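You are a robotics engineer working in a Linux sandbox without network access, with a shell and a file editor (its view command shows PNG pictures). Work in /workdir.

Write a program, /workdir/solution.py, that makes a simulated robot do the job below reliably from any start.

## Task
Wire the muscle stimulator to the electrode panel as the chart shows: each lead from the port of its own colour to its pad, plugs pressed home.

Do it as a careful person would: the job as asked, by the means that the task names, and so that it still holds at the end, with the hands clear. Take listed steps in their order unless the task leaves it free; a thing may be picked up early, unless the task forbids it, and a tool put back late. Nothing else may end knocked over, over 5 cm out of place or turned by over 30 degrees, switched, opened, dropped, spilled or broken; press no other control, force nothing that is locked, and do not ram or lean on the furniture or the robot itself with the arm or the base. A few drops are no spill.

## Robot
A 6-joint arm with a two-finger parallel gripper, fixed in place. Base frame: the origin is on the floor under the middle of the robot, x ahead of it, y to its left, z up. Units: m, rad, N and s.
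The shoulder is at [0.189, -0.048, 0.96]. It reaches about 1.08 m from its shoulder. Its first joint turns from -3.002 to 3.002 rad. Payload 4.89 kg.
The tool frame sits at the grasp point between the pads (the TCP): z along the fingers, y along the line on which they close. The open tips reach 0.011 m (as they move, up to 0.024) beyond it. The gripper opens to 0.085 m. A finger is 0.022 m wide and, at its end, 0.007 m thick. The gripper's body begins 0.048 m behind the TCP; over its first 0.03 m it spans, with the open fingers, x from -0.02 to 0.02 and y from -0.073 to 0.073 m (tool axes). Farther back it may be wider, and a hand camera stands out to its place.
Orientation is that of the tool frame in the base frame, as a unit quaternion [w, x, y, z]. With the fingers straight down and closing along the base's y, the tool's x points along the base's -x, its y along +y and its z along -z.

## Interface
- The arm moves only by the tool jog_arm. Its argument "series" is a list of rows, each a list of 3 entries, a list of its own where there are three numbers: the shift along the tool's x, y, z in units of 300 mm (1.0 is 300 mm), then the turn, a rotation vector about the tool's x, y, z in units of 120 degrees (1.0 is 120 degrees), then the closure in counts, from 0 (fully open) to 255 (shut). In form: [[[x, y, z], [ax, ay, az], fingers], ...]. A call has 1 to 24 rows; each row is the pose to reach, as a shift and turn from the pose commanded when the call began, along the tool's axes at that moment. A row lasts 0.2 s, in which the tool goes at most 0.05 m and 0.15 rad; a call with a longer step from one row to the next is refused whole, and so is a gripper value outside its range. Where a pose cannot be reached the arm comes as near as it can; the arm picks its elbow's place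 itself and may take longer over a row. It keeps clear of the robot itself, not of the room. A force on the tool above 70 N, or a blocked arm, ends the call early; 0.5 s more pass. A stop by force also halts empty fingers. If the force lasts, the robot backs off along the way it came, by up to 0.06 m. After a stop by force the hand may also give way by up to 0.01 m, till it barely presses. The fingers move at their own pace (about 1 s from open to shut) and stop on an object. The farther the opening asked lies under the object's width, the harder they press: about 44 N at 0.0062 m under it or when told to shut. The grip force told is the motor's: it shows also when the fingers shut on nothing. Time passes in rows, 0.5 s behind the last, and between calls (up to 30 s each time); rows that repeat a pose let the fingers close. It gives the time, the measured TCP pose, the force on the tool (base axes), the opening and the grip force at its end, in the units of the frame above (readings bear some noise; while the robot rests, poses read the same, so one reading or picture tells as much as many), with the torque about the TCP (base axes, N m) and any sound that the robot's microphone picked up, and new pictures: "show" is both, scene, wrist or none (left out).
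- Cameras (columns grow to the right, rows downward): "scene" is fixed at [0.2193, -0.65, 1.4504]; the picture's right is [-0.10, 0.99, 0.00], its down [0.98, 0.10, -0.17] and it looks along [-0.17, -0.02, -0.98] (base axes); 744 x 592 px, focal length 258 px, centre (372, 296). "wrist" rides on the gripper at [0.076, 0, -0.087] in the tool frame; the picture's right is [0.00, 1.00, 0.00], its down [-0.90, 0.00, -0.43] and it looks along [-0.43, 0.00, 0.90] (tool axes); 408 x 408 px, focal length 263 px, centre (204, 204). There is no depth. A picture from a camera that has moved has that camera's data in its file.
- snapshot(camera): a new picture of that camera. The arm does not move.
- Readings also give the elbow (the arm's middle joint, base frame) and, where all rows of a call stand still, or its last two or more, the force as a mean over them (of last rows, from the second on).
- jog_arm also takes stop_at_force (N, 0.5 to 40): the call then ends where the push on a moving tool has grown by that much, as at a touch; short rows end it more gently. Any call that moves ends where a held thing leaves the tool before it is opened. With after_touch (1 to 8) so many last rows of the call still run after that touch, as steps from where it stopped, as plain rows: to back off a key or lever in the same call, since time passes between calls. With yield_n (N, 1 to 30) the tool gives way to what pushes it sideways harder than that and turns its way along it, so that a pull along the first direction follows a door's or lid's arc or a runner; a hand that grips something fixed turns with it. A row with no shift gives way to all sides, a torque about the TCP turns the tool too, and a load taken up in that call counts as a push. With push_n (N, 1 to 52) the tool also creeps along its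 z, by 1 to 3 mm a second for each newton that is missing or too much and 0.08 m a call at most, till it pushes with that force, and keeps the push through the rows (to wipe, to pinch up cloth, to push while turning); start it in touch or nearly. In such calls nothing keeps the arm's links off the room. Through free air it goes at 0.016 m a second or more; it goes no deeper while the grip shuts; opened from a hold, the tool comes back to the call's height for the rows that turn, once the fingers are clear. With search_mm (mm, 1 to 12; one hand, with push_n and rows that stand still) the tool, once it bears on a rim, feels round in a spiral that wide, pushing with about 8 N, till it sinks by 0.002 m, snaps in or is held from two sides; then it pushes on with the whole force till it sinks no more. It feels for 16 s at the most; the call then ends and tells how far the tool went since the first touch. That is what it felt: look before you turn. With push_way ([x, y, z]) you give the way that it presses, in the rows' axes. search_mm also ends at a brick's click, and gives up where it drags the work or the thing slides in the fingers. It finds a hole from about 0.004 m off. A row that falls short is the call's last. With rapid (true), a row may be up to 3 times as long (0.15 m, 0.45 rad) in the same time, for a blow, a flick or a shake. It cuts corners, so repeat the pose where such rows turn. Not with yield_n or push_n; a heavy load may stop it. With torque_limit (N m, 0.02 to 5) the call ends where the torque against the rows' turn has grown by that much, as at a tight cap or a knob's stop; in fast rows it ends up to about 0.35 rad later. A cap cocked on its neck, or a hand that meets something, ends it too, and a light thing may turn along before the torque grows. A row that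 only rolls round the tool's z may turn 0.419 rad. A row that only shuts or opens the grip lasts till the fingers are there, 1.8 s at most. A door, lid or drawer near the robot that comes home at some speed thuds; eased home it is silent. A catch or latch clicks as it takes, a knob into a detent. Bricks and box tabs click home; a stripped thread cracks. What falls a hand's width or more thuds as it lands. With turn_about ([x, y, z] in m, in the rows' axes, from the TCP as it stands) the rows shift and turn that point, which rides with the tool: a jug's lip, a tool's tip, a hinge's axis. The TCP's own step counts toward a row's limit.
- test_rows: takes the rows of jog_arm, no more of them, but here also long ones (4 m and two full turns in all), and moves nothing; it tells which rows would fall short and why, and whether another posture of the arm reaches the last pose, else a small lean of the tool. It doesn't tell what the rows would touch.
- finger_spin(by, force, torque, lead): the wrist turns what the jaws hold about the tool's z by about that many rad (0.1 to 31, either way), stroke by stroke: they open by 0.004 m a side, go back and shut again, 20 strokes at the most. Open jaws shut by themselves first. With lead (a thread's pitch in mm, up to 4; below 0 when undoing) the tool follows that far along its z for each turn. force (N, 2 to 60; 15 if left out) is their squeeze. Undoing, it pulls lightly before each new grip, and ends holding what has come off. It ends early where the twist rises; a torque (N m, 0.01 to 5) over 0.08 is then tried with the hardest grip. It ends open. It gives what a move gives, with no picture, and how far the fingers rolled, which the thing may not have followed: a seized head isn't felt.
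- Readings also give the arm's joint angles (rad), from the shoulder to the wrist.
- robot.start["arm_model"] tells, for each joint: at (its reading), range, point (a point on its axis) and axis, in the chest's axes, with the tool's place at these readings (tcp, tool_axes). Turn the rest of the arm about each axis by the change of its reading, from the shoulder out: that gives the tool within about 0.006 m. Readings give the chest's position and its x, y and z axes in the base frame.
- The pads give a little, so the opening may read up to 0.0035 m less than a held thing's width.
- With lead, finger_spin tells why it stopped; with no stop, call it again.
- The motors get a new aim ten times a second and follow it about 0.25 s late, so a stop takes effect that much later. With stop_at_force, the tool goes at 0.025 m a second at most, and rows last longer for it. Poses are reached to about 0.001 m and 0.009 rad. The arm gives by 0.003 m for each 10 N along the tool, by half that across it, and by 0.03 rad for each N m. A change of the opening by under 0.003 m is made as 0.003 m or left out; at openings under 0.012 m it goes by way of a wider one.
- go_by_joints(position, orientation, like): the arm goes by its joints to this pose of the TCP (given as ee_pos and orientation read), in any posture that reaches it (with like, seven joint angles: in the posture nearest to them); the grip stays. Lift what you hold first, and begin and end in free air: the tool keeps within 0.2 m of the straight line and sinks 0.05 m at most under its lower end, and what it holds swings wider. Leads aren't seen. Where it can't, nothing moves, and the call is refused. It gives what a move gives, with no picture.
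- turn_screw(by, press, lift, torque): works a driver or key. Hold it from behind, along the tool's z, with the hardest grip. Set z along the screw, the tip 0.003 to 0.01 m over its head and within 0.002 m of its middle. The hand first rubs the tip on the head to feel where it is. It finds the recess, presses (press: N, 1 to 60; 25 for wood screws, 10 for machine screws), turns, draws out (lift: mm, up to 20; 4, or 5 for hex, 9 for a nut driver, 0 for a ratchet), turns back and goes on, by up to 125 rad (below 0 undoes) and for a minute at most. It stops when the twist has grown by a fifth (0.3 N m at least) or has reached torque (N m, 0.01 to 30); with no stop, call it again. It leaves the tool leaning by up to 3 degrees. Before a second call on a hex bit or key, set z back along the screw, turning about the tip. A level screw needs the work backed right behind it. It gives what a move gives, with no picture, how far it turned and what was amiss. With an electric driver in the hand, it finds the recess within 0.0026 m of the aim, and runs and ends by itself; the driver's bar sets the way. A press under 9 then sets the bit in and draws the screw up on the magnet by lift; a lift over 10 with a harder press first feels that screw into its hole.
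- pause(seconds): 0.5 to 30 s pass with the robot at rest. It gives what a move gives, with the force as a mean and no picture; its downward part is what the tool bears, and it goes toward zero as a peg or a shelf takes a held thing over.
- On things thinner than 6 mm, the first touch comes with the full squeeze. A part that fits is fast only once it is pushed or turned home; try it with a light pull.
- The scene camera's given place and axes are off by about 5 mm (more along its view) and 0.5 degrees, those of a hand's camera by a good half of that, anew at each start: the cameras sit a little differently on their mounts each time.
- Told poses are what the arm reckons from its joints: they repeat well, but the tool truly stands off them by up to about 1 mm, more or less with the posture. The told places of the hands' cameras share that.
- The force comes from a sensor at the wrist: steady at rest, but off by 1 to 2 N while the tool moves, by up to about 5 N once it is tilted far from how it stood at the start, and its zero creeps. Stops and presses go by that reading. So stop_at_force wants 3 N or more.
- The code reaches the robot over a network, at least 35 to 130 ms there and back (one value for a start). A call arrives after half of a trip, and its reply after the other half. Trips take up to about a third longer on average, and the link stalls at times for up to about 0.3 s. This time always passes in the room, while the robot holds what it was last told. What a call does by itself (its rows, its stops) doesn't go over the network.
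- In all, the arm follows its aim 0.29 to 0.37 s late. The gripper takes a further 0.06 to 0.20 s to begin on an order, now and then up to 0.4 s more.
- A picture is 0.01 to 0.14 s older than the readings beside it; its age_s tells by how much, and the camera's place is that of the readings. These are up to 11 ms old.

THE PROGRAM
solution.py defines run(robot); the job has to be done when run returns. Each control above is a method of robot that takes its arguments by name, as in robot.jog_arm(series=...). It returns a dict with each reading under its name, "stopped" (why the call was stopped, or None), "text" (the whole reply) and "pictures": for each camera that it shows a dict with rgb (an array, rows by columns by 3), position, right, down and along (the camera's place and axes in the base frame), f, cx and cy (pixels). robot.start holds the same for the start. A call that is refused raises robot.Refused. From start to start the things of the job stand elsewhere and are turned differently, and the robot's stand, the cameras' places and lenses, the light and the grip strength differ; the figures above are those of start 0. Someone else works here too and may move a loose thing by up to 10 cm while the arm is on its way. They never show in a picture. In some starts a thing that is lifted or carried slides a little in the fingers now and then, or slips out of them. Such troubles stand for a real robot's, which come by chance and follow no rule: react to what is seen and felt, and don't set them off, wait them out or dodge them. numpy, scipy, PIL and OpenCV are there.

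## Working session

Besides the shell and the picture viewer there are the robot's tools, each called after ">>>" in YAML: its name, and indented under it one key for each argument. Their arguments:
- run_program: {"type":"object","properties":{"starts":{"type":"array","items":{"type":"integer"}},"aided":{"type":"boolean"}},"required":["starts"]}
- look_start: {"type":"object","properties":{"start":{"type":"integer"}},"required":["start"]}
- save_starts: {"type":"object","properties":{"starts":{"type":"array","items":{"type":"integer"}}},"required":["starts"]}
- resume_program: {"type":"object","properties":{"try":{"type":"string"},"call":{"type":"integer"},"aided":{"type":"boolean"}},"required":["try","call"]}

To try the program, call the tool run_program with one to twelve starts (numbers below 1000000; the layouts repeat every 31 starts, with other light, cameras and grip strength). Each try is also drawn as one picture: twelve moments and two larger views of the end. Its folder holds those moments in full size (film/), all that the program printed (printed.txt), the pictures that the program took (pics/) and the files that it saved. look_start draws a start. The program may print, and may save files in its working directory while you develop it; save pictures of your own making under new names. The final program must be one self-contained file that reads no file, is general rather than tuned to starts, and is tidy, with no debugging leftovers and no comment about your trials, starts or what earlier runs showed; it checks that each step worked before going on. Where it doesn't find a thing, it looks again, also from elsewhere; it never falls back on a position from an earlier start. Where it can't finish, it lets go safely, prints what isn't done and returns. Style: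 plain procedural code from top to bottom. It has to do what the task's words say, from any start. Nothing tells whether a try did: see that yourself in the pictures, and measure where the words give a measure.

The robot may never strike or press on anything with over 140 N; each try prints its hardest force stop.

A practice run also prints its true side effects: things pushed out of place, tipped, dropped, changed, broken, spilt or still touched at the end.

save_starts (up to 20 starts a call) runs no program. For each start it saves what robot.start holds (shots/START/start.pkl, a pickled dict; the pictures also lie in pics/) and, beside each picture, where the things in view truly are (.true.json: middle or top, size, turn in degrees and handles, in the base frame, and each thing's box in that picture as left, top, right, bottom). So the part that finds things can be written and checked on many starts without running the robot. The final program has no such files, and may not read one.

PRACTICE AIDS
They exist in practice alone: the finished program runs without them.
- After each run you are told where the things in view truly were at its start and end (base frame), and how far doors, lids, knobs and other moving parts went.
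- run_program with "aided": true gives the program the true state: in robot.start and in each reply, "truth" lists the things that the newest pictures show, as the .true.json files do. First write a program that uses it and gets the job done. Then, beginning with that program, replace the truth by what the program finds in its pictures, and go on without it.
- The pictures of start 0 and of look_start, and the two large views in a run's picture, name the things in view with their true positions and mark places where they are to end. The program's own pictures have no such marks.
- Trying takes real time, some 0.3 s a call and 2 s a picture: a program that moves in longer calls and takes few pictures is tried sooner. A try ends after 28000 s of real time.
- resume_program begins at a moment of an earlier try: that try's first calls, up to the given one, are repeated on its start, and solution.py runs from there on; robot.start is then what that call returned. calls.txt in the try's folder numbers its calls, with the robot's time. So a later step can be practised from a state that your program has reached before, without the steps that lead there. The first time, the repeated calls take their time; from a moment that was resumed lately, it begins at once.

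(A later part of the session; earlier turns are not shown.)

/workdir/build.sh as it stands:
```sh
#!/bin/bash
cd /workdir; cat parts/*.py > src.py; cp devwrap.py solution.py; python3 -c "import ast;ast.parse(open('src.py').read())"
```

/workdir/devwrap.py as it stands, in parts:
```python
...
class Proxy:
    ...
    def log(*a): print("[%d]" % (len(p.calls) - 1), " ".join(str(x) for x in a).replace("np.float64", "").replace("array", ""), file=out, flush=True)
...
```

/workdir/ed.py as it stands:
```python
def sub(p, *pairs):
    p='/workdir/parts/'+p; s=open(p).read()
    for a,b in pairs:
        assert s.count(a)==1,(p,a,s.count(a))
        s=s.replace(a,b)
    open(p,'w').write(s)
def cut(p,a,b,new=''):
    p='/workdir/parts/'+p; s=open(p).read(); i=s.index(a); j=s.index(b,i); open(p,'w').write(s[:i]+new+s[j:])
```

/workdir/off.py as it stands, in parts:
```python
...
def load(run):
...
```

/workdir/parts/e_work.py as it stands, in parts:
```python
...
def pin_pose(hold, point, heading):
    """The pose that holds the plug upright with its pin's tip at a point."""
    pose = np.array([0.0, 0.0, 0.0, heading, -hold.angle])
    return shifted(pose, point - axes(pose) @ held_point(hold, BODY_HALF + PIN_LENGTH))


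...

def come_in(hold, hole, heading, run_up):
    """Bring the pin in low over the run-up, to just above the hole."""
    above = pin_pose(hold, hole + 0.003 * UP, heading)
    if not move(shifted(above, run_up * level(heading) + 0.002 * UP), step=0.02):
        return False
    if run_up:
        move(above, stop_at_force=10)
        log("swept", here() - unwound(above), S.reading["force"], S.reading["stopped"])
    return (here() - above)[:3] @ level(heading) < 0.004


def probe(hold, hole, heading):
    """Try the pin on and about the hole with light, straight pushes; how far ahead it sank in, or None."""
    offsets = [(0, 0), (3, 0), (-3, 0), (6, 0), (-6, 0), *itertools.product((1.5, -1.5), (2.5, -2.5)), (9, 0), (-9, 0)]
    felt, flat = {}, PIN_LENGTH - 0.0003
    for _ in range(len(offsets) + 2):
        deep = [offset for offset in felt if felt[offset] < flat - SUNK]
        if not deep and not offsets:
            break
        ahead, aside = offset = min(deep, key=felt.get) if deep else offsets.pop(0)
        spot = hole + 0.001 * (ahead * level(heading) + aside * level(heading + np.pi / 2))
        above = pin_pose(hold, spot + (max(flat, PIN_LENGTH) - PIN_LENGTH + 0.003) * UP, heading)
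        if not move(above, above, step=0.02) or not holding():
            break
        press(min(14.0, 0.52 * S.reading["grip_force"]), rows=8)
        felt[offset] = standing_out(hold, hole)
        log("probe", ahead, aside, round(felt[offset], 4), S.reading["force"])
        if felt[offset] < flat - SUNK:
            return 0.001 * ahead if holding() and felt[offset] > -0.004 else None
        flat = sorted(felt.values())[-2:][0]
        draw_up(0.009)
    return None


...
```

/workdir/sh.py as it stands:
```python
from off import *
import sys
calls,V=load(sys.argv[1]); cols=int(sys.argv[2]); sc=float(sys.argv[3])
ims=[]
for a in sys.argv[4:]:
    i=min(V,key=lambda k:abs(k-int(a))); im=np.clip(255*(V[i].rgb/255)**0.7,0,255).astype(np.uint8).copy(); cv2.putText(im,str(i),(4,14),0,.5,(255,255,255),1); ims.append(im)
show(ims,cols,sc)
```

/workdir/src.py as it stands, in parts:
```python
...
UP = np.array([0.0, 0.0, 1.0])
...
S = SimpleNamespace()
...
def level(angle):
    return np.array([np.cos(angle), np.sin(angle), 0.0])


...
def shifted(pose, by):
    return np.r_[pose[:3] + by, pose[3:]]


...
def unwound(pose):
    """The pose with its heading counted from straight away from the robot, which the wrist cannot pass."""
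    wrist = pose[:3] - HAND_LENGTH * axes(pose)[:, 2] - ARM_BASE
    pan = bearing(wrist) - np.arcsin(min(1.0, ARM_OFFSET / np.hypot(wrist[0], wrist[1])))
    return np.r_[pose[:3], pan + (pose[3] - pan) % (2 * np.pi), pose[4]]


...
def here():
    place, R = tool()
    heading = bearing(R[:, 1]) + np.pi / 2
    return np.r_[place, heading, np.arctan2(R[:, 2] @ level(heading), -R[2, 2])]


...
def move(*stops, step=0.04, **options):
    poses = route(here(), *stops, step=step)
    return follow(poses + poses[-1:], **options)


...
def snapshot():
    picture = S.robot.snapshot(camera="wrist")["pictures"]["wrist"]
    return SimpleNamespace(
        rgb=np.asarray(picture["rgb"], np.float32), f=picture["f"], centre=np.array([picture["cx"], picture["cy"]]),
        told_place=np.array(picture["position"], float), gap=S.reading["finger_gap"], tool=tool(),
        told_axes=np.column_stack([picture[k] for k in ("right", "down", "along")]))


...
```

```bash
cd /workdir && python3 - <<'EOF'
import pickle,numpy as np
calls=pickle.load(open('runs/049_start163/calls.pkl','rb'))
for i,(n,k,r) in enumerate(calls):
    for t in r.get('truth') or []:
        if t['name']=='green plug' and t['centre'][0]<0.6: print(i,t['centre'],t.get('tilt'))
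EOF
python3 sh.py 049_start163 2 1.5 75 78
```

```text
0 [0.485, -0.384, 0.747] 90
1 [0.485, -0.384, 0.747] 90
2 [0.485, -0.384, 0.747] 90
3 [0.485, -0.384, 0.747] 90
4 [0.485, -0.384, 0.747] 90
5 [0.485, -0.384, 0.747] 90
6 [0.485, -0.384, 0.747] 90
7 [0.485, -0.384, 0.747] 90
8 [0.485, -0.384, 0.747] 90
9 [0.485, -0.384, 0.747] 90
10 [0.485, -0.384, 0.747] 90
11 [0.485, -0.384, 0.747] 90
12 [0.485, -0.384, 0.747] 90
13 [0.485, -0.384, 0.747] 90
14 [0.485, -0.384, 0.747] 90
15 [0.485, -0.384, 0.747] 90
16 [0.485, -0.384, 0.747] 90
17 [0.485, -0.384, 0.807] 90
18 [0.525, -0.483, 0.842] 1
19 [0.525, -0.483, 0.842] 1
20 [0.527, -0.483, 0.801] 1
21 [0.528, -0.497, 0.799] 1
22 [0.528, -0.497, 0.798] 1
23 [0.529, -0.497, 0.789] 1
24 [0.528, -0.497, 0.786] 2
25 [0.528, -0.497, 0.787] 1
26 [0.528, -0.496, 0.789] 3
27 [0.528, -0.496, 0.789] 3
28 [0.528, -0.496, 0.789] 3
29 [0.528, -0.495, 0.788] 8
30 [0.528, -0.495, 0.788] 8
31 [0.528, -0.495, 0.787] 9
32 [0.528, -0.495, 0.787] 8
33 [0.528, -0.495, 0.787] 8
34 [0.528, -0.495, 0.787] 8
35 [0.528, -0.495, 0.787] 8
36 [0.528, -0.495, 0.787] 8
37 [0.528, -0.494, 0.787] 10
38 [0.528, -0.494, 0.787] 11
39 [0.528, -0.494, 0.787] 10
40 [0.528, -0.494, 0.787] 11
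41 [0.528, -0.494, 0.787] 11
42 [0.528, -0.494, 0.787] 11
43 [0.528, -0.495, 0.788] 8
44 [0.528, -0.495, 0.788] 8
45 [0.528, -0.495, 0.788] 8
46 [0.528, -0.495, 0.788] 7
47 [0.528, -0.495, 0.788] 7
48 [0.528, -0.495, 0.787] 7
49 [0.528, -0.495, 0.787] 7
50 [0.528, -0.495, 0.787] 8
51 [0.528, -0.495, 0.787] 8
52 [0.528, -0.495, 0.787] 8
53 [0.528, -0.495, 0.787] 8
54 [0.528, -0.495, 0.787] 8
55 [0.528, -0.495, 0.787] 8
56 [0.528, -0.495, 0.787] 8
57 [0.528, -0.495, 0.787] 7
58 [0.528, -0.495, 0.787] 7
59 [0.528, -0.495, 0.787] 7
60 [0.528, -0.495, 0.787] 7
61 [0.528, -0.495, 0.787] 7
62 [0.528, -0.495, 0.787] 7
63 [0.528, -0.495, 0.787] 7
64 [0.528, -0.495, 0.787] 7
65 [0.528, -0.496, 0.787] 6
66 [0.528, -0.496, 0.787] 6
67 [0.528, -0.496, 0.787] 6
68 [0.528, -0.496, 0.787] 6
69 [0.528, -0.496, 0.787] 6
70 [0.528, -0.496, 0.787] 6
71 [0.528, -0.496, 0.787] 6
72 [0.528, -0.496, 0.787] 6
73 [0.528, -0.496, 0.787] 6
74 [0.528, -0.496, 0.787] 6
75 [0.528, -0.496, 0.787] 6
76 [0.528, -0.496, 0.787] 6
77 [0.528, -0.496, 0.787] 6
78 [0.528, -0.496, 0.787] 6
```

View /workdir/v/a.png

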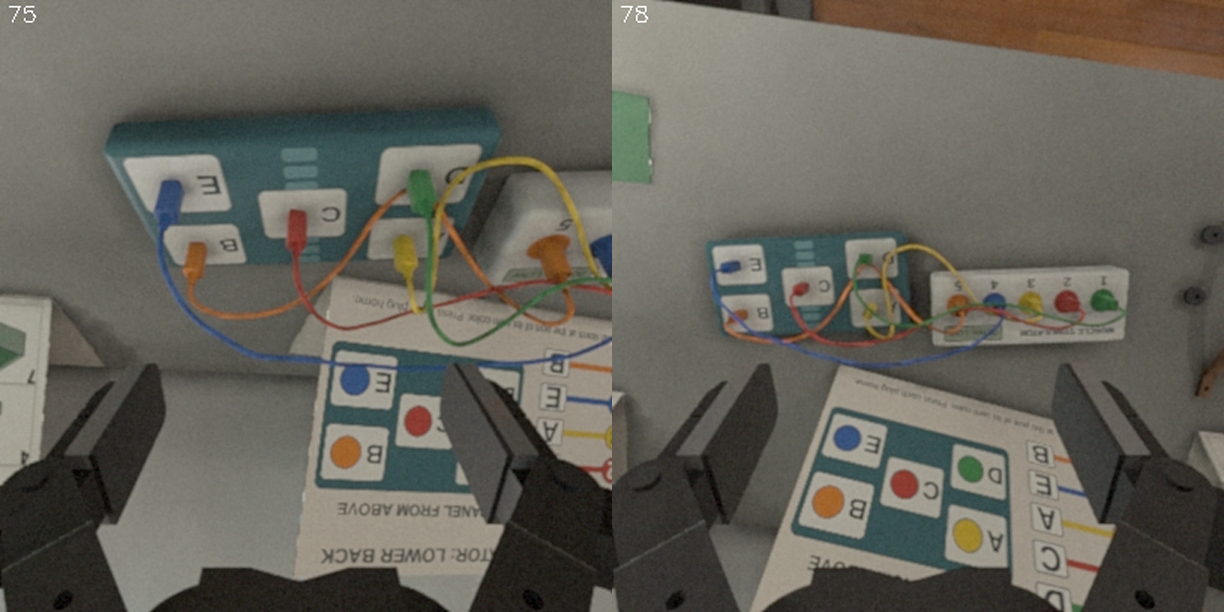

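```bash
cd /workdir && cat sh.py | head -30; python3 sh.py 049_start163 2 1.6 7 19; sed -n 1,24p runs/049_start163/calls.txt | tr '\n' ';'; sed -n 355,385p runs/049_start163/calls.txt | tr '\n' ';'
```

```text
from off import *
import sys
calls,V=load(sys.argv[1]); cols=int(sys.argv[2]); sc=float(sys.argv[3])
ims=[]
for a in sys.argv[4:]:
    i=min(V,key=lambda k:abs(k-int(a))); im=np.clip(255*(V[i].rgb/255)**0.7,0,255).astype(np.uint8).copy(); cv2.putText(im,str(i),(4,14),0,.5,(255,255,255),1); ims.append(im)
show(ims,cols,sc)
1 3.1 s jog_arm;2 3.1 s snapshot;3 9.0 s jog_arm;4 9.1 s snapshot;5 11.1 s jog_arm;6 11.2 s snapshot;7 15.1 s jog_arm;8 15.1 s snapshot;9 17.8 s jog_arm;10 17.8 s snapshot;11 20.5 s jog_arm;12 20.5 s snapshot;13 24.4 s jog_arm;14 24.4 s snapshot;15 26.7 s jog_arm;16 29.4 s jog_arm;17 31.9 s jog_arm;18 33.3 s jog_arm;19 34.7 s jog_arm;20 36.0 s jog_arm;21 38.2 s jog_arm;22 40.7 s jog_arm;23 42.0 s jog_arm;24 43.5 s jog_arm;355 564.2 s jog_arm;356 566.4 s jog_arm;357 569.2 s jog_arm;358 569.3 s snapshot;359 571.9 s jog_arm;360 572.0 s snapshot;361 574.5 s jog_arm;362 574.5 s snapshot;363 576.2 s jog_arm;364 579.1 s jog_arm;365 579.2 s snapshot;366 580.5 s jog_arm;367 582.5 s jog_arm;368 582.5 s snapshot;369 583.9 s jog_arm;370 585.4 s jog_arm;371 586.9 s jog_arm;372 588.3 s jog_arm;373 593.6 s jog_arm;374 593.7 s snapshot;375 595.4 s jog_arm;376 596.8 s jog_arm;377 598.1 s jog_arm;378 600.3 s jog_arm;379 601.8 s jog_arm;380 603.2 s jog_arm;381 605.1 s jog_arm;382 606.4 s jog_arm;383 607.6 s jog_arm;384 608.7 s jog_arm;385 610.0 s jog_arm;
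```

View /workdir/v/a.png

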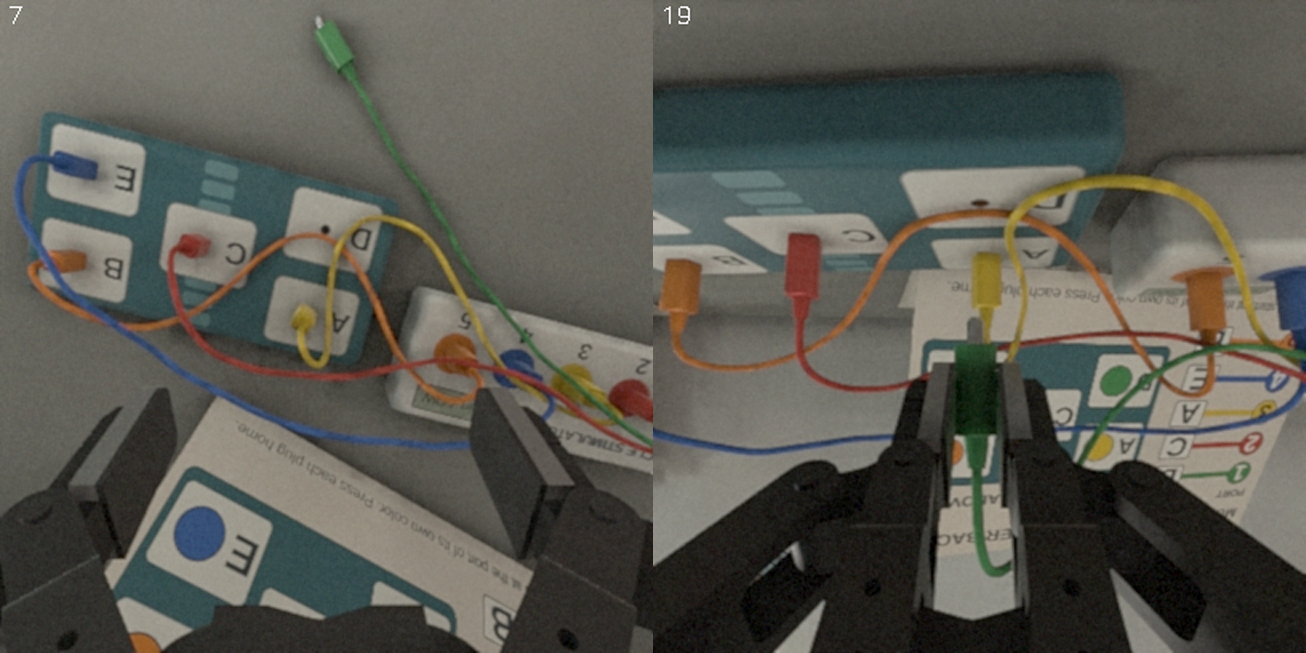

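```bash
cd /workdir && python3 - <<'EOF'
from ed import *
cut('e_work.py','def come_in(','def probe(','''def come_in(hold, hole, heading, run_up):
    """Bring the pin in low over the run-up and on past the hole, to sweep leads off it; True if it got that far."""
    low = pin_pose(hold, hole + 0.002 * UP, heading)
    if not move(shifted(low, run_up * level(heading) + 0.003 * UP), step=0.02):
        return False
    if run_up:
        move(shifted(low, run_up * level(heading)), shifted(low, -0.011 * level(heading)), stop_at_force=10)
        log("swept", here() - unwound(low), S.reading["force"], S.reading["stopped"])
    return (here() - low)[:3] @ level(heading) < 0.004


''')
EOF
./build.sh; awk 'length>120' parts/*.py | grep -v 'log('
```

```text
(no output)
```

>>> resume_program:
  try: "048_start163"
  call: 355
  aided: true

```text
start 163: the program ran to its end; ended at 639 s after 51 calls; force stops 0; side effects: none; picture: runs/050_start163/film.png
truly, at the start (base frame, m): blue lead middle [0.679, -0.326, 0.743]; blue plug middle [0.911, -0.316, 0.747], turned -155.0 degrees; blue plug middle [0.448, -0.336, 0.747], turned 161.0 degrees; yellow lead middle [0.575, -0.289, 0.743]; yellow plug middle [0.806, -0.304, 0.747], turned 156.0 degrees; yellow plug middle [0.344, -0.273, 0.747], turned 174.0 degrees; green lead middle [0.583, -0.358, 0.743]; green plug middle [0.815, -0.358, 0.747], turned -150.0 degrees; green plug middle [0.351, -0.358, 0.747], turned 167.0 degrees; orange lead middle [0.658, -0.376, 0.743]; orange plug middle [0.89, -0.381, 0.747], turned 159.0 degrees; orange plug middle [0.427, -0.371, 0.747], turned 177.0 degrees; red lead middle [0.673, -0.437, 0.743]; red plug middle [0.904, -0.464, 0.747], turned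 165.0 degrees; red plug middle [0.443, -0.409, 0.747], turned 157.0 degrees
truly, at the end (base frame, m): blue lead middle [0.526, -0.568, 0.858]; blue plug middle [0.69, -0.532, 0.799], turned -83.0 degrees; blue plug middle [0.367, -0.526, 0.786], turned 97.0 degrees; yellow lead middle [0.608, -0.525, 0.801]; yellow plug middle [0.733, -0.525, 0.799], turned -84.0 degrees; yellow plug middle [0.539, -0.559, 0.786], turned 76.0 degrees; green lead middle [0.656, -0.525, 0.844]; green plug middle [0.82, -0.511, 0.799], turned -84.0 degrees; green plug middle [0.528, -0.496, 0.787], turned 97.0 degrees; orange lead middle [0.521, -0.555, 0.803]; orange plug middle [0.647, -0.539, 0.799], turned -84.0 degrees; orange plug middle [0.377, -0.587, 0.786], turned -173.0 degrees; red lead middle [0.61, -0.552, 0.831]; red plug middle [0.777, -0.518, 0.799], turned -83.0 degrees; red plug middle [0.453, -0.542, 0.786], turned 86.0 degrees; muscle stimulator middle [0.735, -0.533, 0.762], turned -171.0 degrees
truly, parts that move: green mailer left inner wall turns from 90 (shut) to 0 (open) degrees: 0 at the start, 0 to 0 on the way, 0 at the end
```

```bash
cd /workdir && cut -c1-170 runs/050_start163/log.txt | sed -n 10,30p; python3 - <<'EOF'
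import pickle,numpy as np
calls=pickle.load(open('/workdir/runs/050_start163/calls.pkl','rb'))
for i,(n,k,r) in enumerate(calls[:40]):
    print(i,[ (t['name'],t['centre'],t.get('tilt')) for t in r.get('truth') or [] if t['name'] in('green plug','orange lead') and t['centre'][0]<0.6]) if i>17 else 0
EOF
python3 sh.py 050_start163 2 1.6 48 51
```

```text
[16] seat [-0.0015  0.      0.0247] 0.96
[17] approach 1.5 turn 0.0 run-up 0.015 2
[19] box 1 None
[19] check (1, 2) 0.62 0.38
[19] hover False slide 0.0005 0.17 [-0.0015  0.      0.0247]
[21] swept [ 0.0016 -0.0106  0.0005 -0.0053  0.0006] [-1.7, 0.1, -3.8] None
[23] probe 0 0 0.0025 [-0.6, 1.3, 13.1]
[24] pushed 0.0002 True [-1.1, 1.0, 23.7] 0.0135
[29] touch 0.0028 0.0088 [-1.4, -0.1, -2.7]
[30] collar 0.0073 [-0.9, -0.6, -3.1]
[31] loaded 0.0011 [-1.6, 0.0, 27.6] 0.0073
[32] home 0.0015 [-1.1, -1.0, 5.9] 0.0073
[36] touch 0.0012 0.01 [-1.3, -0.2, -2.6]
[37] collar 0.0073 [-0.7, -0.6, -2.9]
[38] loaded 0.0009 [-0.2, 1.0, 30.6] 0.0073
[39] home 0.001 [-0.7, -1.3, 7.9] 0.0073
[44] box 0 (0.68, ([0., 0., 0.]), (-0.0), [])
[44] box 1 (0.66, ([0., 0., 0.]), (-0.0), [])
[46] check (0, 0) 0.62 0.38
[46] check (0, 1) 0.64 0.36
[46] check (0, 2) 0.64 0.36
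18 [('green plug', [0.526, -0.483, 0.842], 1), ('orange lead', [0.521, -0.554, 0.803], None)]
19 [('green plug', [0.526, -0.483, 0.842], 1), ('orange lead', [0.521, -0.554, 0.803], None)]
20 [('green plug', [0.526, -0.482, 0.801], 0), ('orange lead', [0.521, -0.554, 0.803], None)]
21 [('green plug', [0.53, -0.508, 0.799], 0), ('orange lead', [0.521, -0.554, 0.803], None)]
22 [('green plug', [0.528, -0.498, 0.799], 0), ('orange lead', [0.521, -0.554, 0.803], None)]
23 [('green plug', [0.528, -0.497, 0.789], 1), ('orange lead', [0.521, -0.554, 0.803], None)]
24 [('green plug', [0.528, -0.497, 0.786], 2), ('orange lead', [0.521, -0.554, 0.803], None)]
25 [('green plug', [0.528, -0.497, 0.787], 0), ('orange lead', [0.521, -0.554, 0.803], None)]
26 [('green plug', [0.528, -0.495, 0.788], 6), ('orange lead', [0.521, -0.554, 0.803], None)]
27 [('green plug', [0.528, -0.495, 0.788], 6), ('orange lead', [0.521, -0.554, 0.803], None)]
28 [('green plug', [0.528, -0.495, 0.788], 6), ('orange lead', [0.521, -0.554, 0.803], None)]
29 [('green plug', [0.528, -0.495, 0.788], 6), ('orange lead', [0.521, -0.554, 0.803], None)]
30 [('green plug', [0.528, -0.495, 0.788], 7), ('orange lead', [0.521, -0.554, 0.803], None)]
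31 [('green plug', [0.528, -0.495, 0.787], 7), ('orange lead', [0.521, -0.555, 0.803], None)]
32 [('green plug', [0.528, -0.495, 0.787], 6), ('orange lead', [0.521, -0.555, 0.803], None)]
33 [('green plug', [0.528, -0.495, 0.787], 6), ('orange lead', [0.521, -0.555, 0.803], None)]
34 [('green plug', [0.528, -0.495, 0.787], 6), ('orange lead', [0.521, -0.555, 0.803], None)]
35 [('green plug', [0.528, -0.495, 0.787], 6), ('orange lead', [0.521, -0.555, 0.803], None)]
36 [('green plug', [0.529, -0.495, 0.787], 6), ('orange lead', [0.521, -0.555, 0.803], None)]
37 [('green plug', [0.528, -0.495, 0.787], 7), ('orange lead', [0.521, -0.555, 0.803], None)]
38 [('green plug', [0.528, -0.495, 0.787], 6), ('orange lead', [0.521, -0.555, 0.803], None)]
39 [('green plug', [0.528, -0.496, 0.787], 6), ('orange lead', [0.521, -0.555, 0.803], None)]
```

View /workdir/v/a.png

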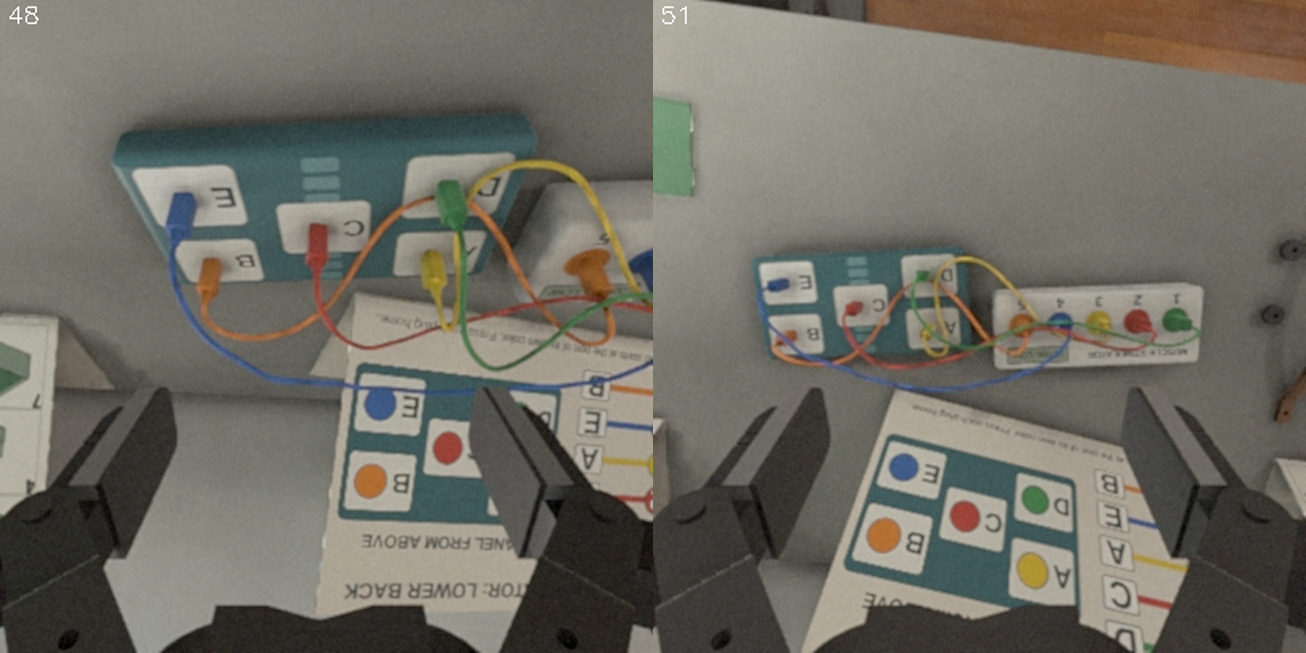

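```bash
cd /workdir && python3 - <<'EOF'
from ed import *
sub('e_work.py',('low = pin_pose(hold, hole + 0.002 * UP, heading)','low = pin_pose(hold, hole + 0.0003 * UP, heading)'),
('''        log("swept",''','''        log("pic", snapshot().f)
        log("swept",'''))
EOF
./build.sh; cat > tq.py <<'EOF'
import pickle,numpy as np,sys
calls=pickle.load(open('/workdir/runs/%s/calls.pkl'%sys.argv[1],'rb'))
for i in range(int(sys.argv[2]),int(sys.argv[3])):
    n,k,r=calls[i]; p=np.array(r.get('ee_pos',[0,0,0]))
    print(i,n,p,r.get('force'),[ (t['name'],t['centre'],t.get('tilt')) for t in r.get('truth') or [] if t['name'] in sys.argv[4:] and ('lead' in t['name'] or np.linalg.norm(t['centre']-p)<0.08)])
EOF
```

```text
(no output)
```

>>> resume_program:
  try: "048_start163"
  call: 355
  aided: true

```text
start 163: the program ran to its end; ended at 654 s after 62 calls; force stops 0; side effects: none; picture: runs/051_start163/film.png
truly, at the start (base frame, m): blue lead middle [0.679, -0.326, 0.743]; blue plug middle [0.911, -0.316, 0.747], turned -155.0 degrees; blue plug middle [0.448, -0.336, 0.747], turned 161.0 degrees; yellow lead middle [0.575, -0.289, 0.743]; yellow plug middle [0.806, -0.304, 0.747], turned 156.0 degrees; yellow plug middle [0.344, -0.273, 0.747], turned 174.0 degrees; green lead middle [0.583, -0.358, 0.743]; green plug middle [0.815, -0.358, 0.747], turned -150.0 degrees; green plug middle [0.351, -0.358, 0.747], turned 167.0 degrees; orange lead middle [0.658, -0.376, 0.743]; orange plug middle [0.89, -0.381, 0.747], turned 159.0 degrees; orange plug middle [0.427, -0.371, 0.747], turned 177.0 degrees; red lead middle [0.673, -0.437, 0.743]; red plug middle [0.904, -0.464, 0.747], turned 165.0 degrees; red plug middle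 [0.443, -0.409, 0.747], turned 157.0 degrees
truly, at the end (base frame, m): blue lead middle [0.526, -0.568, 0.858]; blue plug middle [0.69, -0.532, 0.799], turned -83.0 degrees; blue plug middle [0.367, -0.526, 0.786], turned 97.0 degrees; yellow lead middle [0.611, -0.525, 0.801]; yellow plug middle [0.733, -0.525, 0.799], turned -84.0 degrees; yellow plug middle [0.539, -0.559, 0.786], turned 76.0 degrees; green lead middle [0.656, -0.528, 0.842]; green plug middle [0.82, -0.511, 0.799], turned -84.0 degrees; green plug middle [0.528, -0.498, 0.786], turned 95.0 degrees; orange lead middle [0.523, -0.56, 0.803]; orange plug middle [0.647, -0.539, 0.799], turned -84.0 degrees; orange plug middle [0.377, -0.587, 0.786], turned -173.0 degrees; red lead middle [0.61, -0.552, 0.831]; red plug middle [0.777, -0.518, 0.799], turned -83.0 degrees; red plug middle [0.453, -0.542, 0.786], turned 86.0 degrees; muscle stimulator middle [0.735, -0.533, 0.762], turned -171.0 degrees
truly, parts that move: green mailer left inner wall turns from 90 (shut) to 0 (open) degrees: 0 at the start, 0 to 0 on the way, 0 at the end
```

```bash
cd /workdir && cut -c1-170 runs/051_start163/log.txt | sed -n 10,36p; python3 tq.py 051_start163 19 48 'green plug' 'orange lead'; python3 sh.py 051_start163 2 1.6 19 22 59 62
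```

```text
[16] seat [-0.0018 -0.      0.0244] 0.962
[17] approach 1.5 turn 0.0 run-up 0.015 2
[19] box 1 None
[19] check (1, 2) 0.64 0.36
[19] hover False slide 0.001 0.17 [-0.0018  0.      0.0244]
[22] pic 263.1
[22] swept [ 0.0008 -0.0104  0.0002 -0.0014 -0.0009] [-1.6, -0.3, -4.1] None
[24] probe 0 0 0.0029 [-4.2, 1.6, 13.6]
[25] pushed 0.0017 True [-4.8, 1.4, 24.0] 0.0135
[30] touch 0.0034 0.0088 [-1.3, -0.7, -3.9]
[31] collar 0.0075 [-0.7, -1.3, -3.6]
[32] loaded 0.0014 [-2.8, 4.1, 27.1] 0.0075
[33] home 0.0032 [-2.5, 2.6, 8.4] 0.0075
[36] COMB -1 0.0003 [-1.3, -1.3, -2.4]
[40] touch 0.003 0.0105 [-1.4, -0.5, -3.5]
[41] collar 0.0075 [-1.4, -0.5, -3.4]
[42] loaded 0.0013 [-2.0, -5.0, 29.9] 0.0075
[43] home 0.0016 [-1.0, -5.2, 7.2] 0.0075
[47] touch 0.0003 0.01 [-1.3, -0.4, -1.4]
[48] collar 0.0073 [-0.6, -0.9, -1.6]
[49] loaded 0.0001 [-2.2, -0.4, 30.0] 0.0073
[50] home 0.0004 [-1.2, -1.1, 5.7] 0.0073
[55] box 0 (0.69, ([-0.0003,  0.002 ,  0.    ]), (-0.0), [])
[55] box 1 (0.67, ([0., 0., 0.]), (-0.0), [])
[57] check (0, 0) 0.62 0.38
[57] check (0, 1) 0.62 0.38
[57] check (0, 2) 0.64 0.36
19 snapshot [0 0 0] None [('orange lead', [0.521, -0.554, 0.803], None)]
20 jog_arm [ 0.5238 -0.4626  0.811 ] [-1.7, -0.5, -3.8] [('green plug', [0.527, -0.483, 0.799], 0), ('orange lead', [0.521, -0.554, 0.803], None)]
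21 jog_arm [ 0.5262 -0.487   0.8086] [-1.6, -0.3, -4.1] [('green plug', [0.529, -0.508, 0.796], 0), ('orange lead', [0.522, -0.556, 0.803], None)]
22 snapshot [0 0 0] None [('orange lead', [0.522, -0.556, 0.803], None)]
23 jog_arm [ 0.5262 -0.4767  0.8109] [-1.1, -1.5, -3.9] [('green plug', [0.529, -0.498, 0.799], 0), ('orange lead', [0.521, -0.553, 0.802], None)]
24 jog_arm [ 0.5255 -0.4759  0.8006] [-4.2, 1.6, 13.6] [('green plug', [0.528, -0.497, 0.789], 1), ('orange lead', [0.522, -0.554, 0.803], None)]
25 jog_arm [ 0.5254 -0.4755  0.7991] [-4.8, 1.4, 24.0] [('green plug', [0.528, -0.497, 0.788], 3), ('orange lead', [0.522, -0.554, 0.803], None)]
26 jog_arm [ 0.5258 -0.4761  0.8006] [-2.9, 1.4, 3.0] [('green plug', [0.528, -0.497, 0.789], 1), ('orange lead', [0.522, -0.554, 0.803], None)]
27 jog_arm [ 0.5258 -0.476   0.8005] [-1.3, -0.4, -4.0] [('green plug', [0.528, -0.496, 0.789], 3), ('orange lead', [0.522, -0.554, 0.803], None)]
28 jog_arm [ 0.5266 -0.4851  0.8287] [-0.9, -0.8, -4.2] [('green plug', [0.528, -0.496, 0.789], 3), ('orange lead', [0.522, -0.554, 0.803], None)]
29 jog_arm [ 0.5266 -0.4851  0.8287] [-1.0, -0.6, -4.4] [('green plug', [0.528, -0.496, 0.789], 3), ('orange lead', [0.522, -0.554, 0.803], None)]
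30 jog_arm [ 0.5271 -0.4848  0.8256] [-1.3, -0.7, -3.9] [('green plug', [0.528, -0.496, 0.789], 4), ('orange lead', [0.522, -0.554, 0.803], None)]
31 jog_arm [ 0.5272 -0.4848  0.8258] [-0.7, -1.3, -3.6] [('green plug', [0.529, -0.496, 0.789], 4), ('orange lead', [0.522, -0.554, 0.803], None)]
32 jog_arm [ 0.5267 -0.4832  0.8236] [-2.8, 4.1, 27.1] [('green plug', [0.528, -0.496, 0.787], 6), ('orange lead', [0.522, -0.554, 0.803], None)]
33 jog_arm [ 0.5269 -0.4839  0.8254] [-2.5, 2.6, 8.4] [('green plug', [0.528, -0.496, 0.789], 5), ('orange lead', [0.522, -0.554, 0.803], None)]
34 jog_arm [ 0.5267 -0.4836  0.8247] [-1.0, -0.8, -3.8] [('green plug', [0.528, -0.497, 0.789], 4), ('orange lead', [0.522, -0.554, 0.803], None)]
35 jog_arm [ 0.5256 -0.474   0.8015] [-1.5, -0.9, -4.0] [('green plug', [0.528, -0.497, 0.789], 4), ('orange lead', [0.522, -0.554, 0.803], None)]
36 jog_arm [ 0.5253 -0.4739  0.7945] [-1.3, -1.3, -2.4] [('green plug', [0.528, -0.497, 0.789], 4), ('orange lead', [0.522, -0.554, 0.803], None)]
37 jog_arm [ 0.5285 -0.4996  0.7963] [-1.5, 0.3, -3.4] [('green plug', [0.528, -0.497, 0.789], 4), ('orange lead', [0.523, -0.56, 0.803], None)]
38 jog_arm [ 0.527  -0.4843  0.8308] [-1.2, -0.7, -4.3] [('green plug', [0.528, -0.497, 0.789], 3), ('orange lead', [0.523, -0.56, 0.803], None)]
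39 jog_arm [ 0.5271 -0.4843  0.8307] [-1.3, -0.5, -4.2] [('green plug', [0.528, -0.497, 0.789], 3), ('orange lead', [0.523, -0.56, 0.803], None)]
40 jog_arm [ 0.527  -0.4844  0.8252] [-1.4, -0.5, -3.5] [('green plug', [0.528, -0.497, 0.787], 3), ('orange lead', [0.523, -0.56, 0.803], None)]
41 jog_arm [ 0.527  -0.4845  0.8252] [-1.4, -0.5, -3.4] [('green plug', [0.528, -0.497, 0.787], 3), ('orange lead', [0.523, -0.56, 0.803], None)]
42 jog_arm [ 0.5269 -0.4851  0.8235] [-2.0, -5.0, 29.9] [('green plug', [0.529, -0.497, 0.786], 1), ('orange lead', [0.523, -0.56, 0.803], None)]
43 jog_arm [ 0.527  -0.4856  0.8238] [-1.0, -5.2, 7.2] [('green plug', [0.529, -0.497, 0.786], 1), ('orange lead', [0.523, -0.56, 0.803], None)]
44 jog_arm [ 0.5269 -0.4856  0.8238] [-1.0, -0.7, -3.7] [('green plug', [0.528, -0.497, 0.786], 1), ('orange lead', [0.523, -0.56, 0.803], None)]
45 jog_arm [ 0.5274 -0.4829  0.8262] [-1.0, -0.9, -3.9] [('green plug', [0.528, -0.497, 0.786], 1), ('orange lead', [0.523, -0.56, 0.803], None)]
46 jog_arm [ 0.5273 -0.4829  0.8262] [-1.1, -1.0, -3.9] [('green plug', [0.528, -0.497, 0.786], 1), ('orange lead', [0.523, -0.56, 0.803], None)]
47 jog_arm [ 0.5268 -0.4834  0.8225] [-1.3, -0.4, -1.4] [('green plug', [0.528, -0.498, 0.786], 0), ('orange lead', [0.523, -0.56, 0.803], None)]
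```

View /workdir/v/a.png

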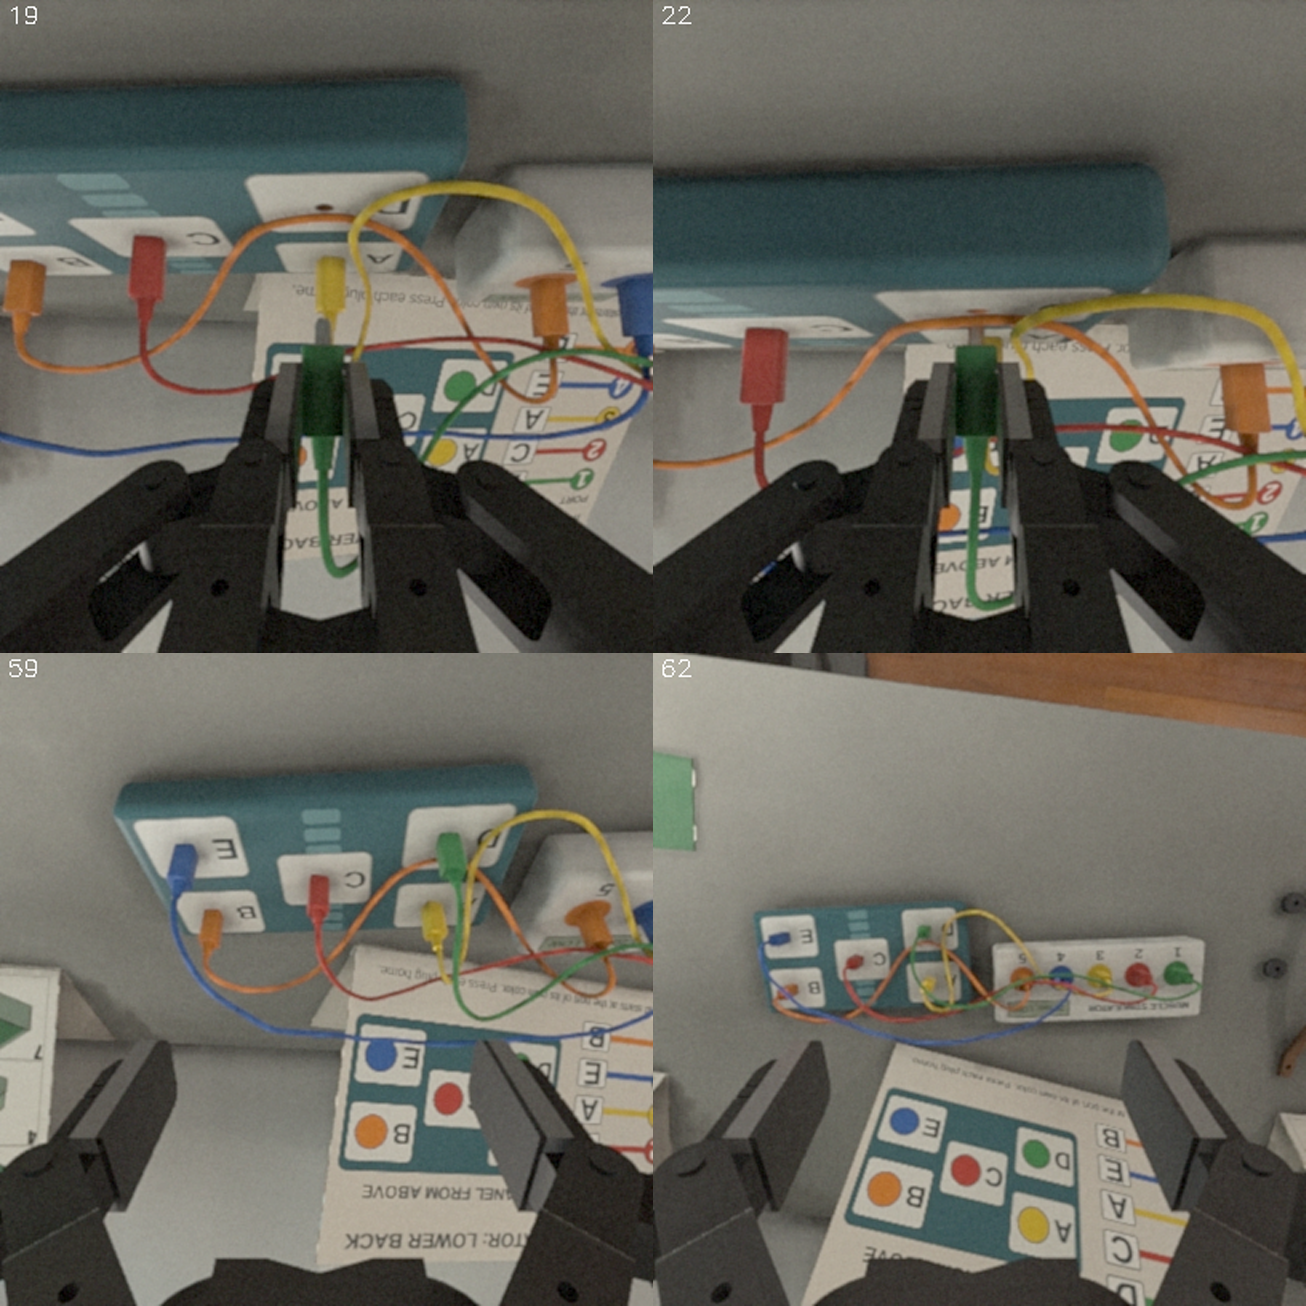

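```bash
cd /workdir && python3 - <<'EOF'
from ed import *
cut('e_work.py','def come_in(','def probe(','''def come_in(hold, hole, heading, run_up):
    """Bring the pin in low over the run-up, to just above the hole."""
    above = pin_pose(hold, hole + 0.003 * UP, heading)
    if not move(shifted(above, run_up * level(heading) + 0.002 * UP), step=0.02):
        return False
    if run_up:
        move(above, stop_at_force=10)
        log("swept", here() - unwound(above), S.reading["force"], S.reading["stopped"])
    return (here() - above)[:3] @ level(heading) < 0.004


''')
EOF
./build.sh; cat > tp.py <<'EOF'
import sys,glob,pickle,re,os,numpy as np
for a in sys.argv[1:]:
  for d in sorted(glob.glob('/workdir/runs/%s*'%a)):
    L=open(d+'/log.txt').read().splitlines(); out=[]
    for j,l in enumerate(L):
        m=re.match(r'\[(\d+)\] pushed (\S+) (\S+)',l)
        if m:
            p=re.match(r'\[(\d+)\] probe \S+ \S+ (\S+) \[.*, (\S+)\]',L[j-1]); t=re.match(r'\[(\d+)\] touch (\S+)',L[j+1])
            out.append('%.1f/%.1f/%s'%(1000*float(p.group(2)),1000*float(m.group(2)),'%.1f'%(1000*float(t.group(2))) if t else '-'))
    print(d.split('/')[-1],' '.join(out))
EOF
python3 tp.py 042 046 048
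```

```text
042_start127 5.2/0.7/0.2 4.6/0.2/0.1 5.1/0.7/0.3 5.1/0.9/0.4 5.5/0.7/0.4 4.7/3.7/- 5.5/0.8/0.1 4.3/0.3/0.4 5.3/1.0/0.2 4.4/0.1/0.5
042_start128 4.4/0.1/0.4 4.9/0.2/0.3 4.1/-0.1/0.5 5.7/1.0/0.3 4.2/-0.4/0.5 5.0/0.5/0.5 4.7/-0.0/0.5 5.7/1.4/0.4 4.6/0.1/0.6 5.5/0.9/0.1
042_start129 3.9/-0.8/0.3 5.6/1.1/0.5 4.5/-0.3/0.3 5.1/0.9/2.8 3.9/-0.5/-0.0 5.4/1.0/0.5 3.8/-0.8/0.1 5.5/0.8/0.2 3.9/-0.6/-0.0 5.6/0.9/0.3
042_start130 7.1/1.3/0.0 5.9/0.3/0.6 6.6/0.9/0.5 7.3/1.7/-0.0 7.0/1.0/0.0 5.8/0.6/0.4 6.3/1.2/0.0 6.0/0.1/0.3 6.1/0.6/0.1 5.8/0.4/0.2
042_start131 5.0/0.1/0.6 5.1/0.3/0.4 5.7/0.6/0.4 6.1/-1.8/0.2 4.6/-0.0/0.5 5.9/1.2/0.2 4.9/0.3/0.5 5.0/0.4/0.2 5.2/0.5/0.4 5.8/-0.7/0.7
042_start132 5.6/1.1/0.5 5.0/0.7/0.2 5.6/1.5/0.5 6.2/1.7/0.4 5.8/1.3/0.4 5.0/1.0/0.4 5.2/0.8/0.5 5.0/0.8/0.5 5.7/1.1/0.5 5.9/1.7/0.5
042_start133 4.7/-0.3/0.4 5.4/0.6/0.5 5.3/0.5/0.1 5.9/2.0/1.9 5.5/0.5/0.4 5.4/1.1/0.3 4.9/0.1/0.1 5.7/1.1/0.7 5.6/0.9/0.3 5.6/0.9/-0.1
042_start135 4.2/-0.2/0.7 3.8/-0.4/0.3 4.4/-0.1/0.2 4.3/-0.4/0.3 4.5/-0.0/0.7 4.5/0.3/0.5 4.3/-0.0/0.1 4.6/0.0/0.1 5.1/0.5/0.4 3.8/-0.5/-0.2
042_start136 4.8/0.6/-0.0 5.4/0.5/0.4 4.8/0.4/0.1 5.3/1.2/0.5 4.4/-0.2/-0.0 4.5/-0.2/0.4 4.2/0.1/-0.1 5.4/0.7/0.5 4.7/0.5/0.5 5.7/1.6/0.6
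042_start137 5.1/0.9/0.6 5.3/1.0/0.3 5.3/0.3/0.4 5.3/0.6/0.3 4.8/-0.0/0.4 5.7/0.7/0.3 4.4/-0.3/0.3 4.9/0.6/0.1 4.7/0.1/-0.0 5.5/0.5/0.3
042_start138 4.7/0.1/0.4 4.6/-0.0/0.3 4.6/-0.1/0.3 5.4/0.4/0.2 4.9/0.2/0.3 4.9/0.1/0.5 4.4/-0.9/0.4 4.8/-0.2/0.5 5.0/-0.3/0.4 5.5/0.4/0.3
042_start172 4.6/-0.4/0.4 5.0/4.2/- 4.8/-0.1/0.4 5.3/0.4/0.2 5.3/2.2/- 6.1/1.0/2.6 5.1/0.4/0.3 6.3/1.4/0.1 5.3/0.0/0.5 6.1/0.8/0.2 5.2/1.0/0.8 5.1/4.3/- 6.0/4.9/-
046_start139 5.8/0.6/0.5 5.5/0.3/0.3 4.9/-0.1/0.4 5.7/0.3/0.2 6.3/1.4/0.2 5.7/0.7/0.1 6.0/1.0/0.3 5.1/0.1/0.1 4.8/-0.0/0.6 5.1/0.5/0.4
046_start140 5.7/1.1/-0.1 4.9/0.4/0.2 5.7/1.4/0.2 5.3/0.5/0.1 5.5/0.9/-0.1 5.2/0.8/0.2 5.7/0.7/0.1 5.1/0.5/0.1 5.9/1.3/0.1 5.4/0.4/0.0
046_start143 6.4/1.3/0.1 7.0/2.1/0.8 5.2/-0.5/0.2 5.5/0.2/0.4 4.8/-0.4/0.1 6.1/1.0/0.0 4.8/-0.5/-0.0 6.1/0.8/0.6 4.9/-0.5/0.4 6.7/1.9/0.2
046_start144 4.8/0.2/0.5 5.3/0.7/0.2 4.6/0.3/0.4 5.3/0.8/0.1 5.1/0.6/0.7 5.1/0.8/0.4 4.6/-0.1/0.4 5.6/1.2/0.3 5.3/0.4/0.3 5.7/1.2/0.2
046_start145 6.1/1.0/0.2 6.5/1.1/0.2 6.5/1.6/0.4 5.8/0.5/0.1 6.4/1.1/0.2 6.4/0.8/0.4 7.3/1.9/0.4 7.6/0.8/0.0 6.9/1.1/0.1 6.6/1.1/-0.0
046_start147 5.1/0.5/0.2 4.5/0.3/0.4 5.2/0.6/0.2 4.2/0.1/0.4 4.3/-4.2/0.1 4.6/0.1/0.6 5.2/0.4/0.2 4.7/-0.6/0.4 5.3/0.2/0.4 4.6/0.3/0.5
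046_start149 6.3/1.4/0.4 5.2/0.4/0.3 4.7/-0.3/0.2 5.4/0.3/0.2 6.3/1.0/0.5 4.7/0.0/0.4 5.0/-0.2/0.2 4.3/0.1/0.3 6.1/0.9/0.3 4.9/-0.1/0.2
046_start150 5.4/1.1/0.2 4.6/0.5/0.3 4.1/0.1/0.3 5.7/1.4/0.4 3.9/-0.3/0.2 5.8/1.6/0.0 5.0/1.2/0.3 4.7/-0.0/0.2 5.3/1.1/0.2 5.0/0.8/0.1
046_start151 5.8/0.9/0.3 5.0/-0.3/0.3 5.7/0.9/0.3 5.0/-0.4/0.2 5.9/1.0/0.5 6.1/1.0/0.2 6.4/0.9/0.3 6.0/0.9/0.4 5.0/-0.4/0.3 5.9/0.7/0.0
046_start160 4.0/-2.7/0.2 4.7/0.2/0.4 5.3/0.5/0.4 5.1/0.1/0.4 5.4/0.8/0.1 5.5/0.7/0.7 5.6/0.7/0.1 4.4/0.2/0.1 4.2/-0.5/0.2 4.1/-0.6/0.3
046_start164 3.7/-0.4/0.2 1.0/0.7/0.4 4.4/0.0/0.0 4.5/0.4/0.4 0.9/0.8/0.2 4.3/-0.3/0.5 4.8/1.0/0.2 4.2/-0.0/0.1 4.2/-0.3/-0.1 1.3/-0.1/0.3
046_start203 5.1/0.2/0.4 4.7/0.4/-0.1 5.1/0.5/-1.0 5.2/0.7/0.1 5.3/0.7/0.7 4.8/0.7/0.3 5.6/0.9/0.4 5.6/0.9/-0.2 5.5/1.2/0.8 4.8/0.5/0.5
048_start155 5.2/-1.3/0.1 5.0/-0.6/0.2 4.8/0.3/0.2 5.1/0.4/0.3 5.3/0.5/0.0 5.8/0.8/0.1 5.1/-0.5/-0.3 5.1/0.3/0.2 5.2/0.8/0.4 4.1/-0.5/0.3
048_start156 4.7/-0.1/-0.0 4.9/-0.3/-1.0 5.2/0.1/-0.1 4.7/-0.4/-0.1 6.5/1.7/0.1 4.6/-0.7/0.2 5.1/-0.1/-0.2 5.1/-0.4/0.1 5.4/0.2/-0.3 4.6/-0.5/-0.1
048_start157 4.8/0.2/-0.8 4.6/-0.2/0.6 5.7/0.7/-0.1 4.8/-0.0/0.1 5.3/-0.2/0.3 4.6/-3.3/0.6 4.5/0.1/0.2 3.9/-3.2/-0.0 4.5/-0.4/0.2 5.1/-0.2/0.1
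048_start158 5.4/1.0/0.7 5.0/0.2/0.1 5.7/0.9/0.4 5.7/1.2/0.0 5.5/0.8/0.3 4.6/-0.1/0.1 5.8/0.9/0.5 5.1/-0.3/0.1 5.7/1.0/0.2 4.7/0.5/0.1
048_start159 4.6/0.3/0.4 4.4/0.2/0.1 5.1/0.7/0.3 5.3/0.9/0.0 4.5/0.2/0.2 5.2/0.6/0.2 4.8/0.5/0.2 5.2/0.9/0.1 4.6/0.4/0.4 5.2/0.9/0.1
048_start161 6.0/1.1/0.4 3.9/-0.2/0.3 5.4/0.9/0.1 4.7/0.2/0.2 5.7/1.3/0.3 4.0/-0.2/0.4 5.7/1.1/0.4 5.3/0.9/0.1 5.9/1.3/0.4 5.4/0.2/0.2
048_start162 3.8/-0.6/0.4 5.3/0.4/0.3 -0.2/-0.6/0.5 5.1/-2.9/0.2 4.5/0.0/0.2 1.1/0.2/0.3 -0.0/-0.2/0.3 1.6/-1.2/0.3 5.8/1.6/0.3 1.5/0.7/0.1
048_start163 0.7/0.5/0.5 0.6/0.6/0.2 1.0/0.7/0.2 0.4/-0.3/0.1 0.9/0.7/0.5 0.1/-0.0/0.4 0.2/-0.0/0.5 0.3/0.0/0.4 0.9/0.7/0.4 2.8/0.3/3.3
048_start165 4.3/-0.9/0.3 5.9/0.7/0.5 4.7/-0.9/0.4 5.0/0.0/0.4 6.4/0.1/0.9 5.2/0.6/0.6 4.1/-1.1/0.2 5.0/-0.1/0.5 4.6/-1.0/0.4 5.5/0.2/0.5
048_start166 4.8/-0.6/0.6 4.7/0.7/0.6 4.7/0.4/0.6 5.9/0.6/0.4 4.7/0.3/0.6 5.4/1.0/0.5 4.5/-0.0/0.5 5.8/1.0/0.1 4.0/-0.5/0.5 5.4/1.1/0.3
048_start167 0.3/-3.5/0.3 0.4/0.1/0.6 1.0/0.2/0.4 0.8/-1.0/0.5 1.4/0.7/0.3 4.0/-0.8/0.5 0.7/-0.3/0.3 0.9/0.3/0.3 -0.0/-0.8/0.4 0.7/-0.4/0.5
048_start168 5.6/-1.5/0.1 5.2/0.8/0.4 5.4/1.0/0.6 5.2/0.7/0.6 5.2/0.8/0.1 4.5/0.1/0.3 4.4/0.0/0.4 5.2/0.9/0.4 5.6/1.1/0.3 5.4/1.1/0.1
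```

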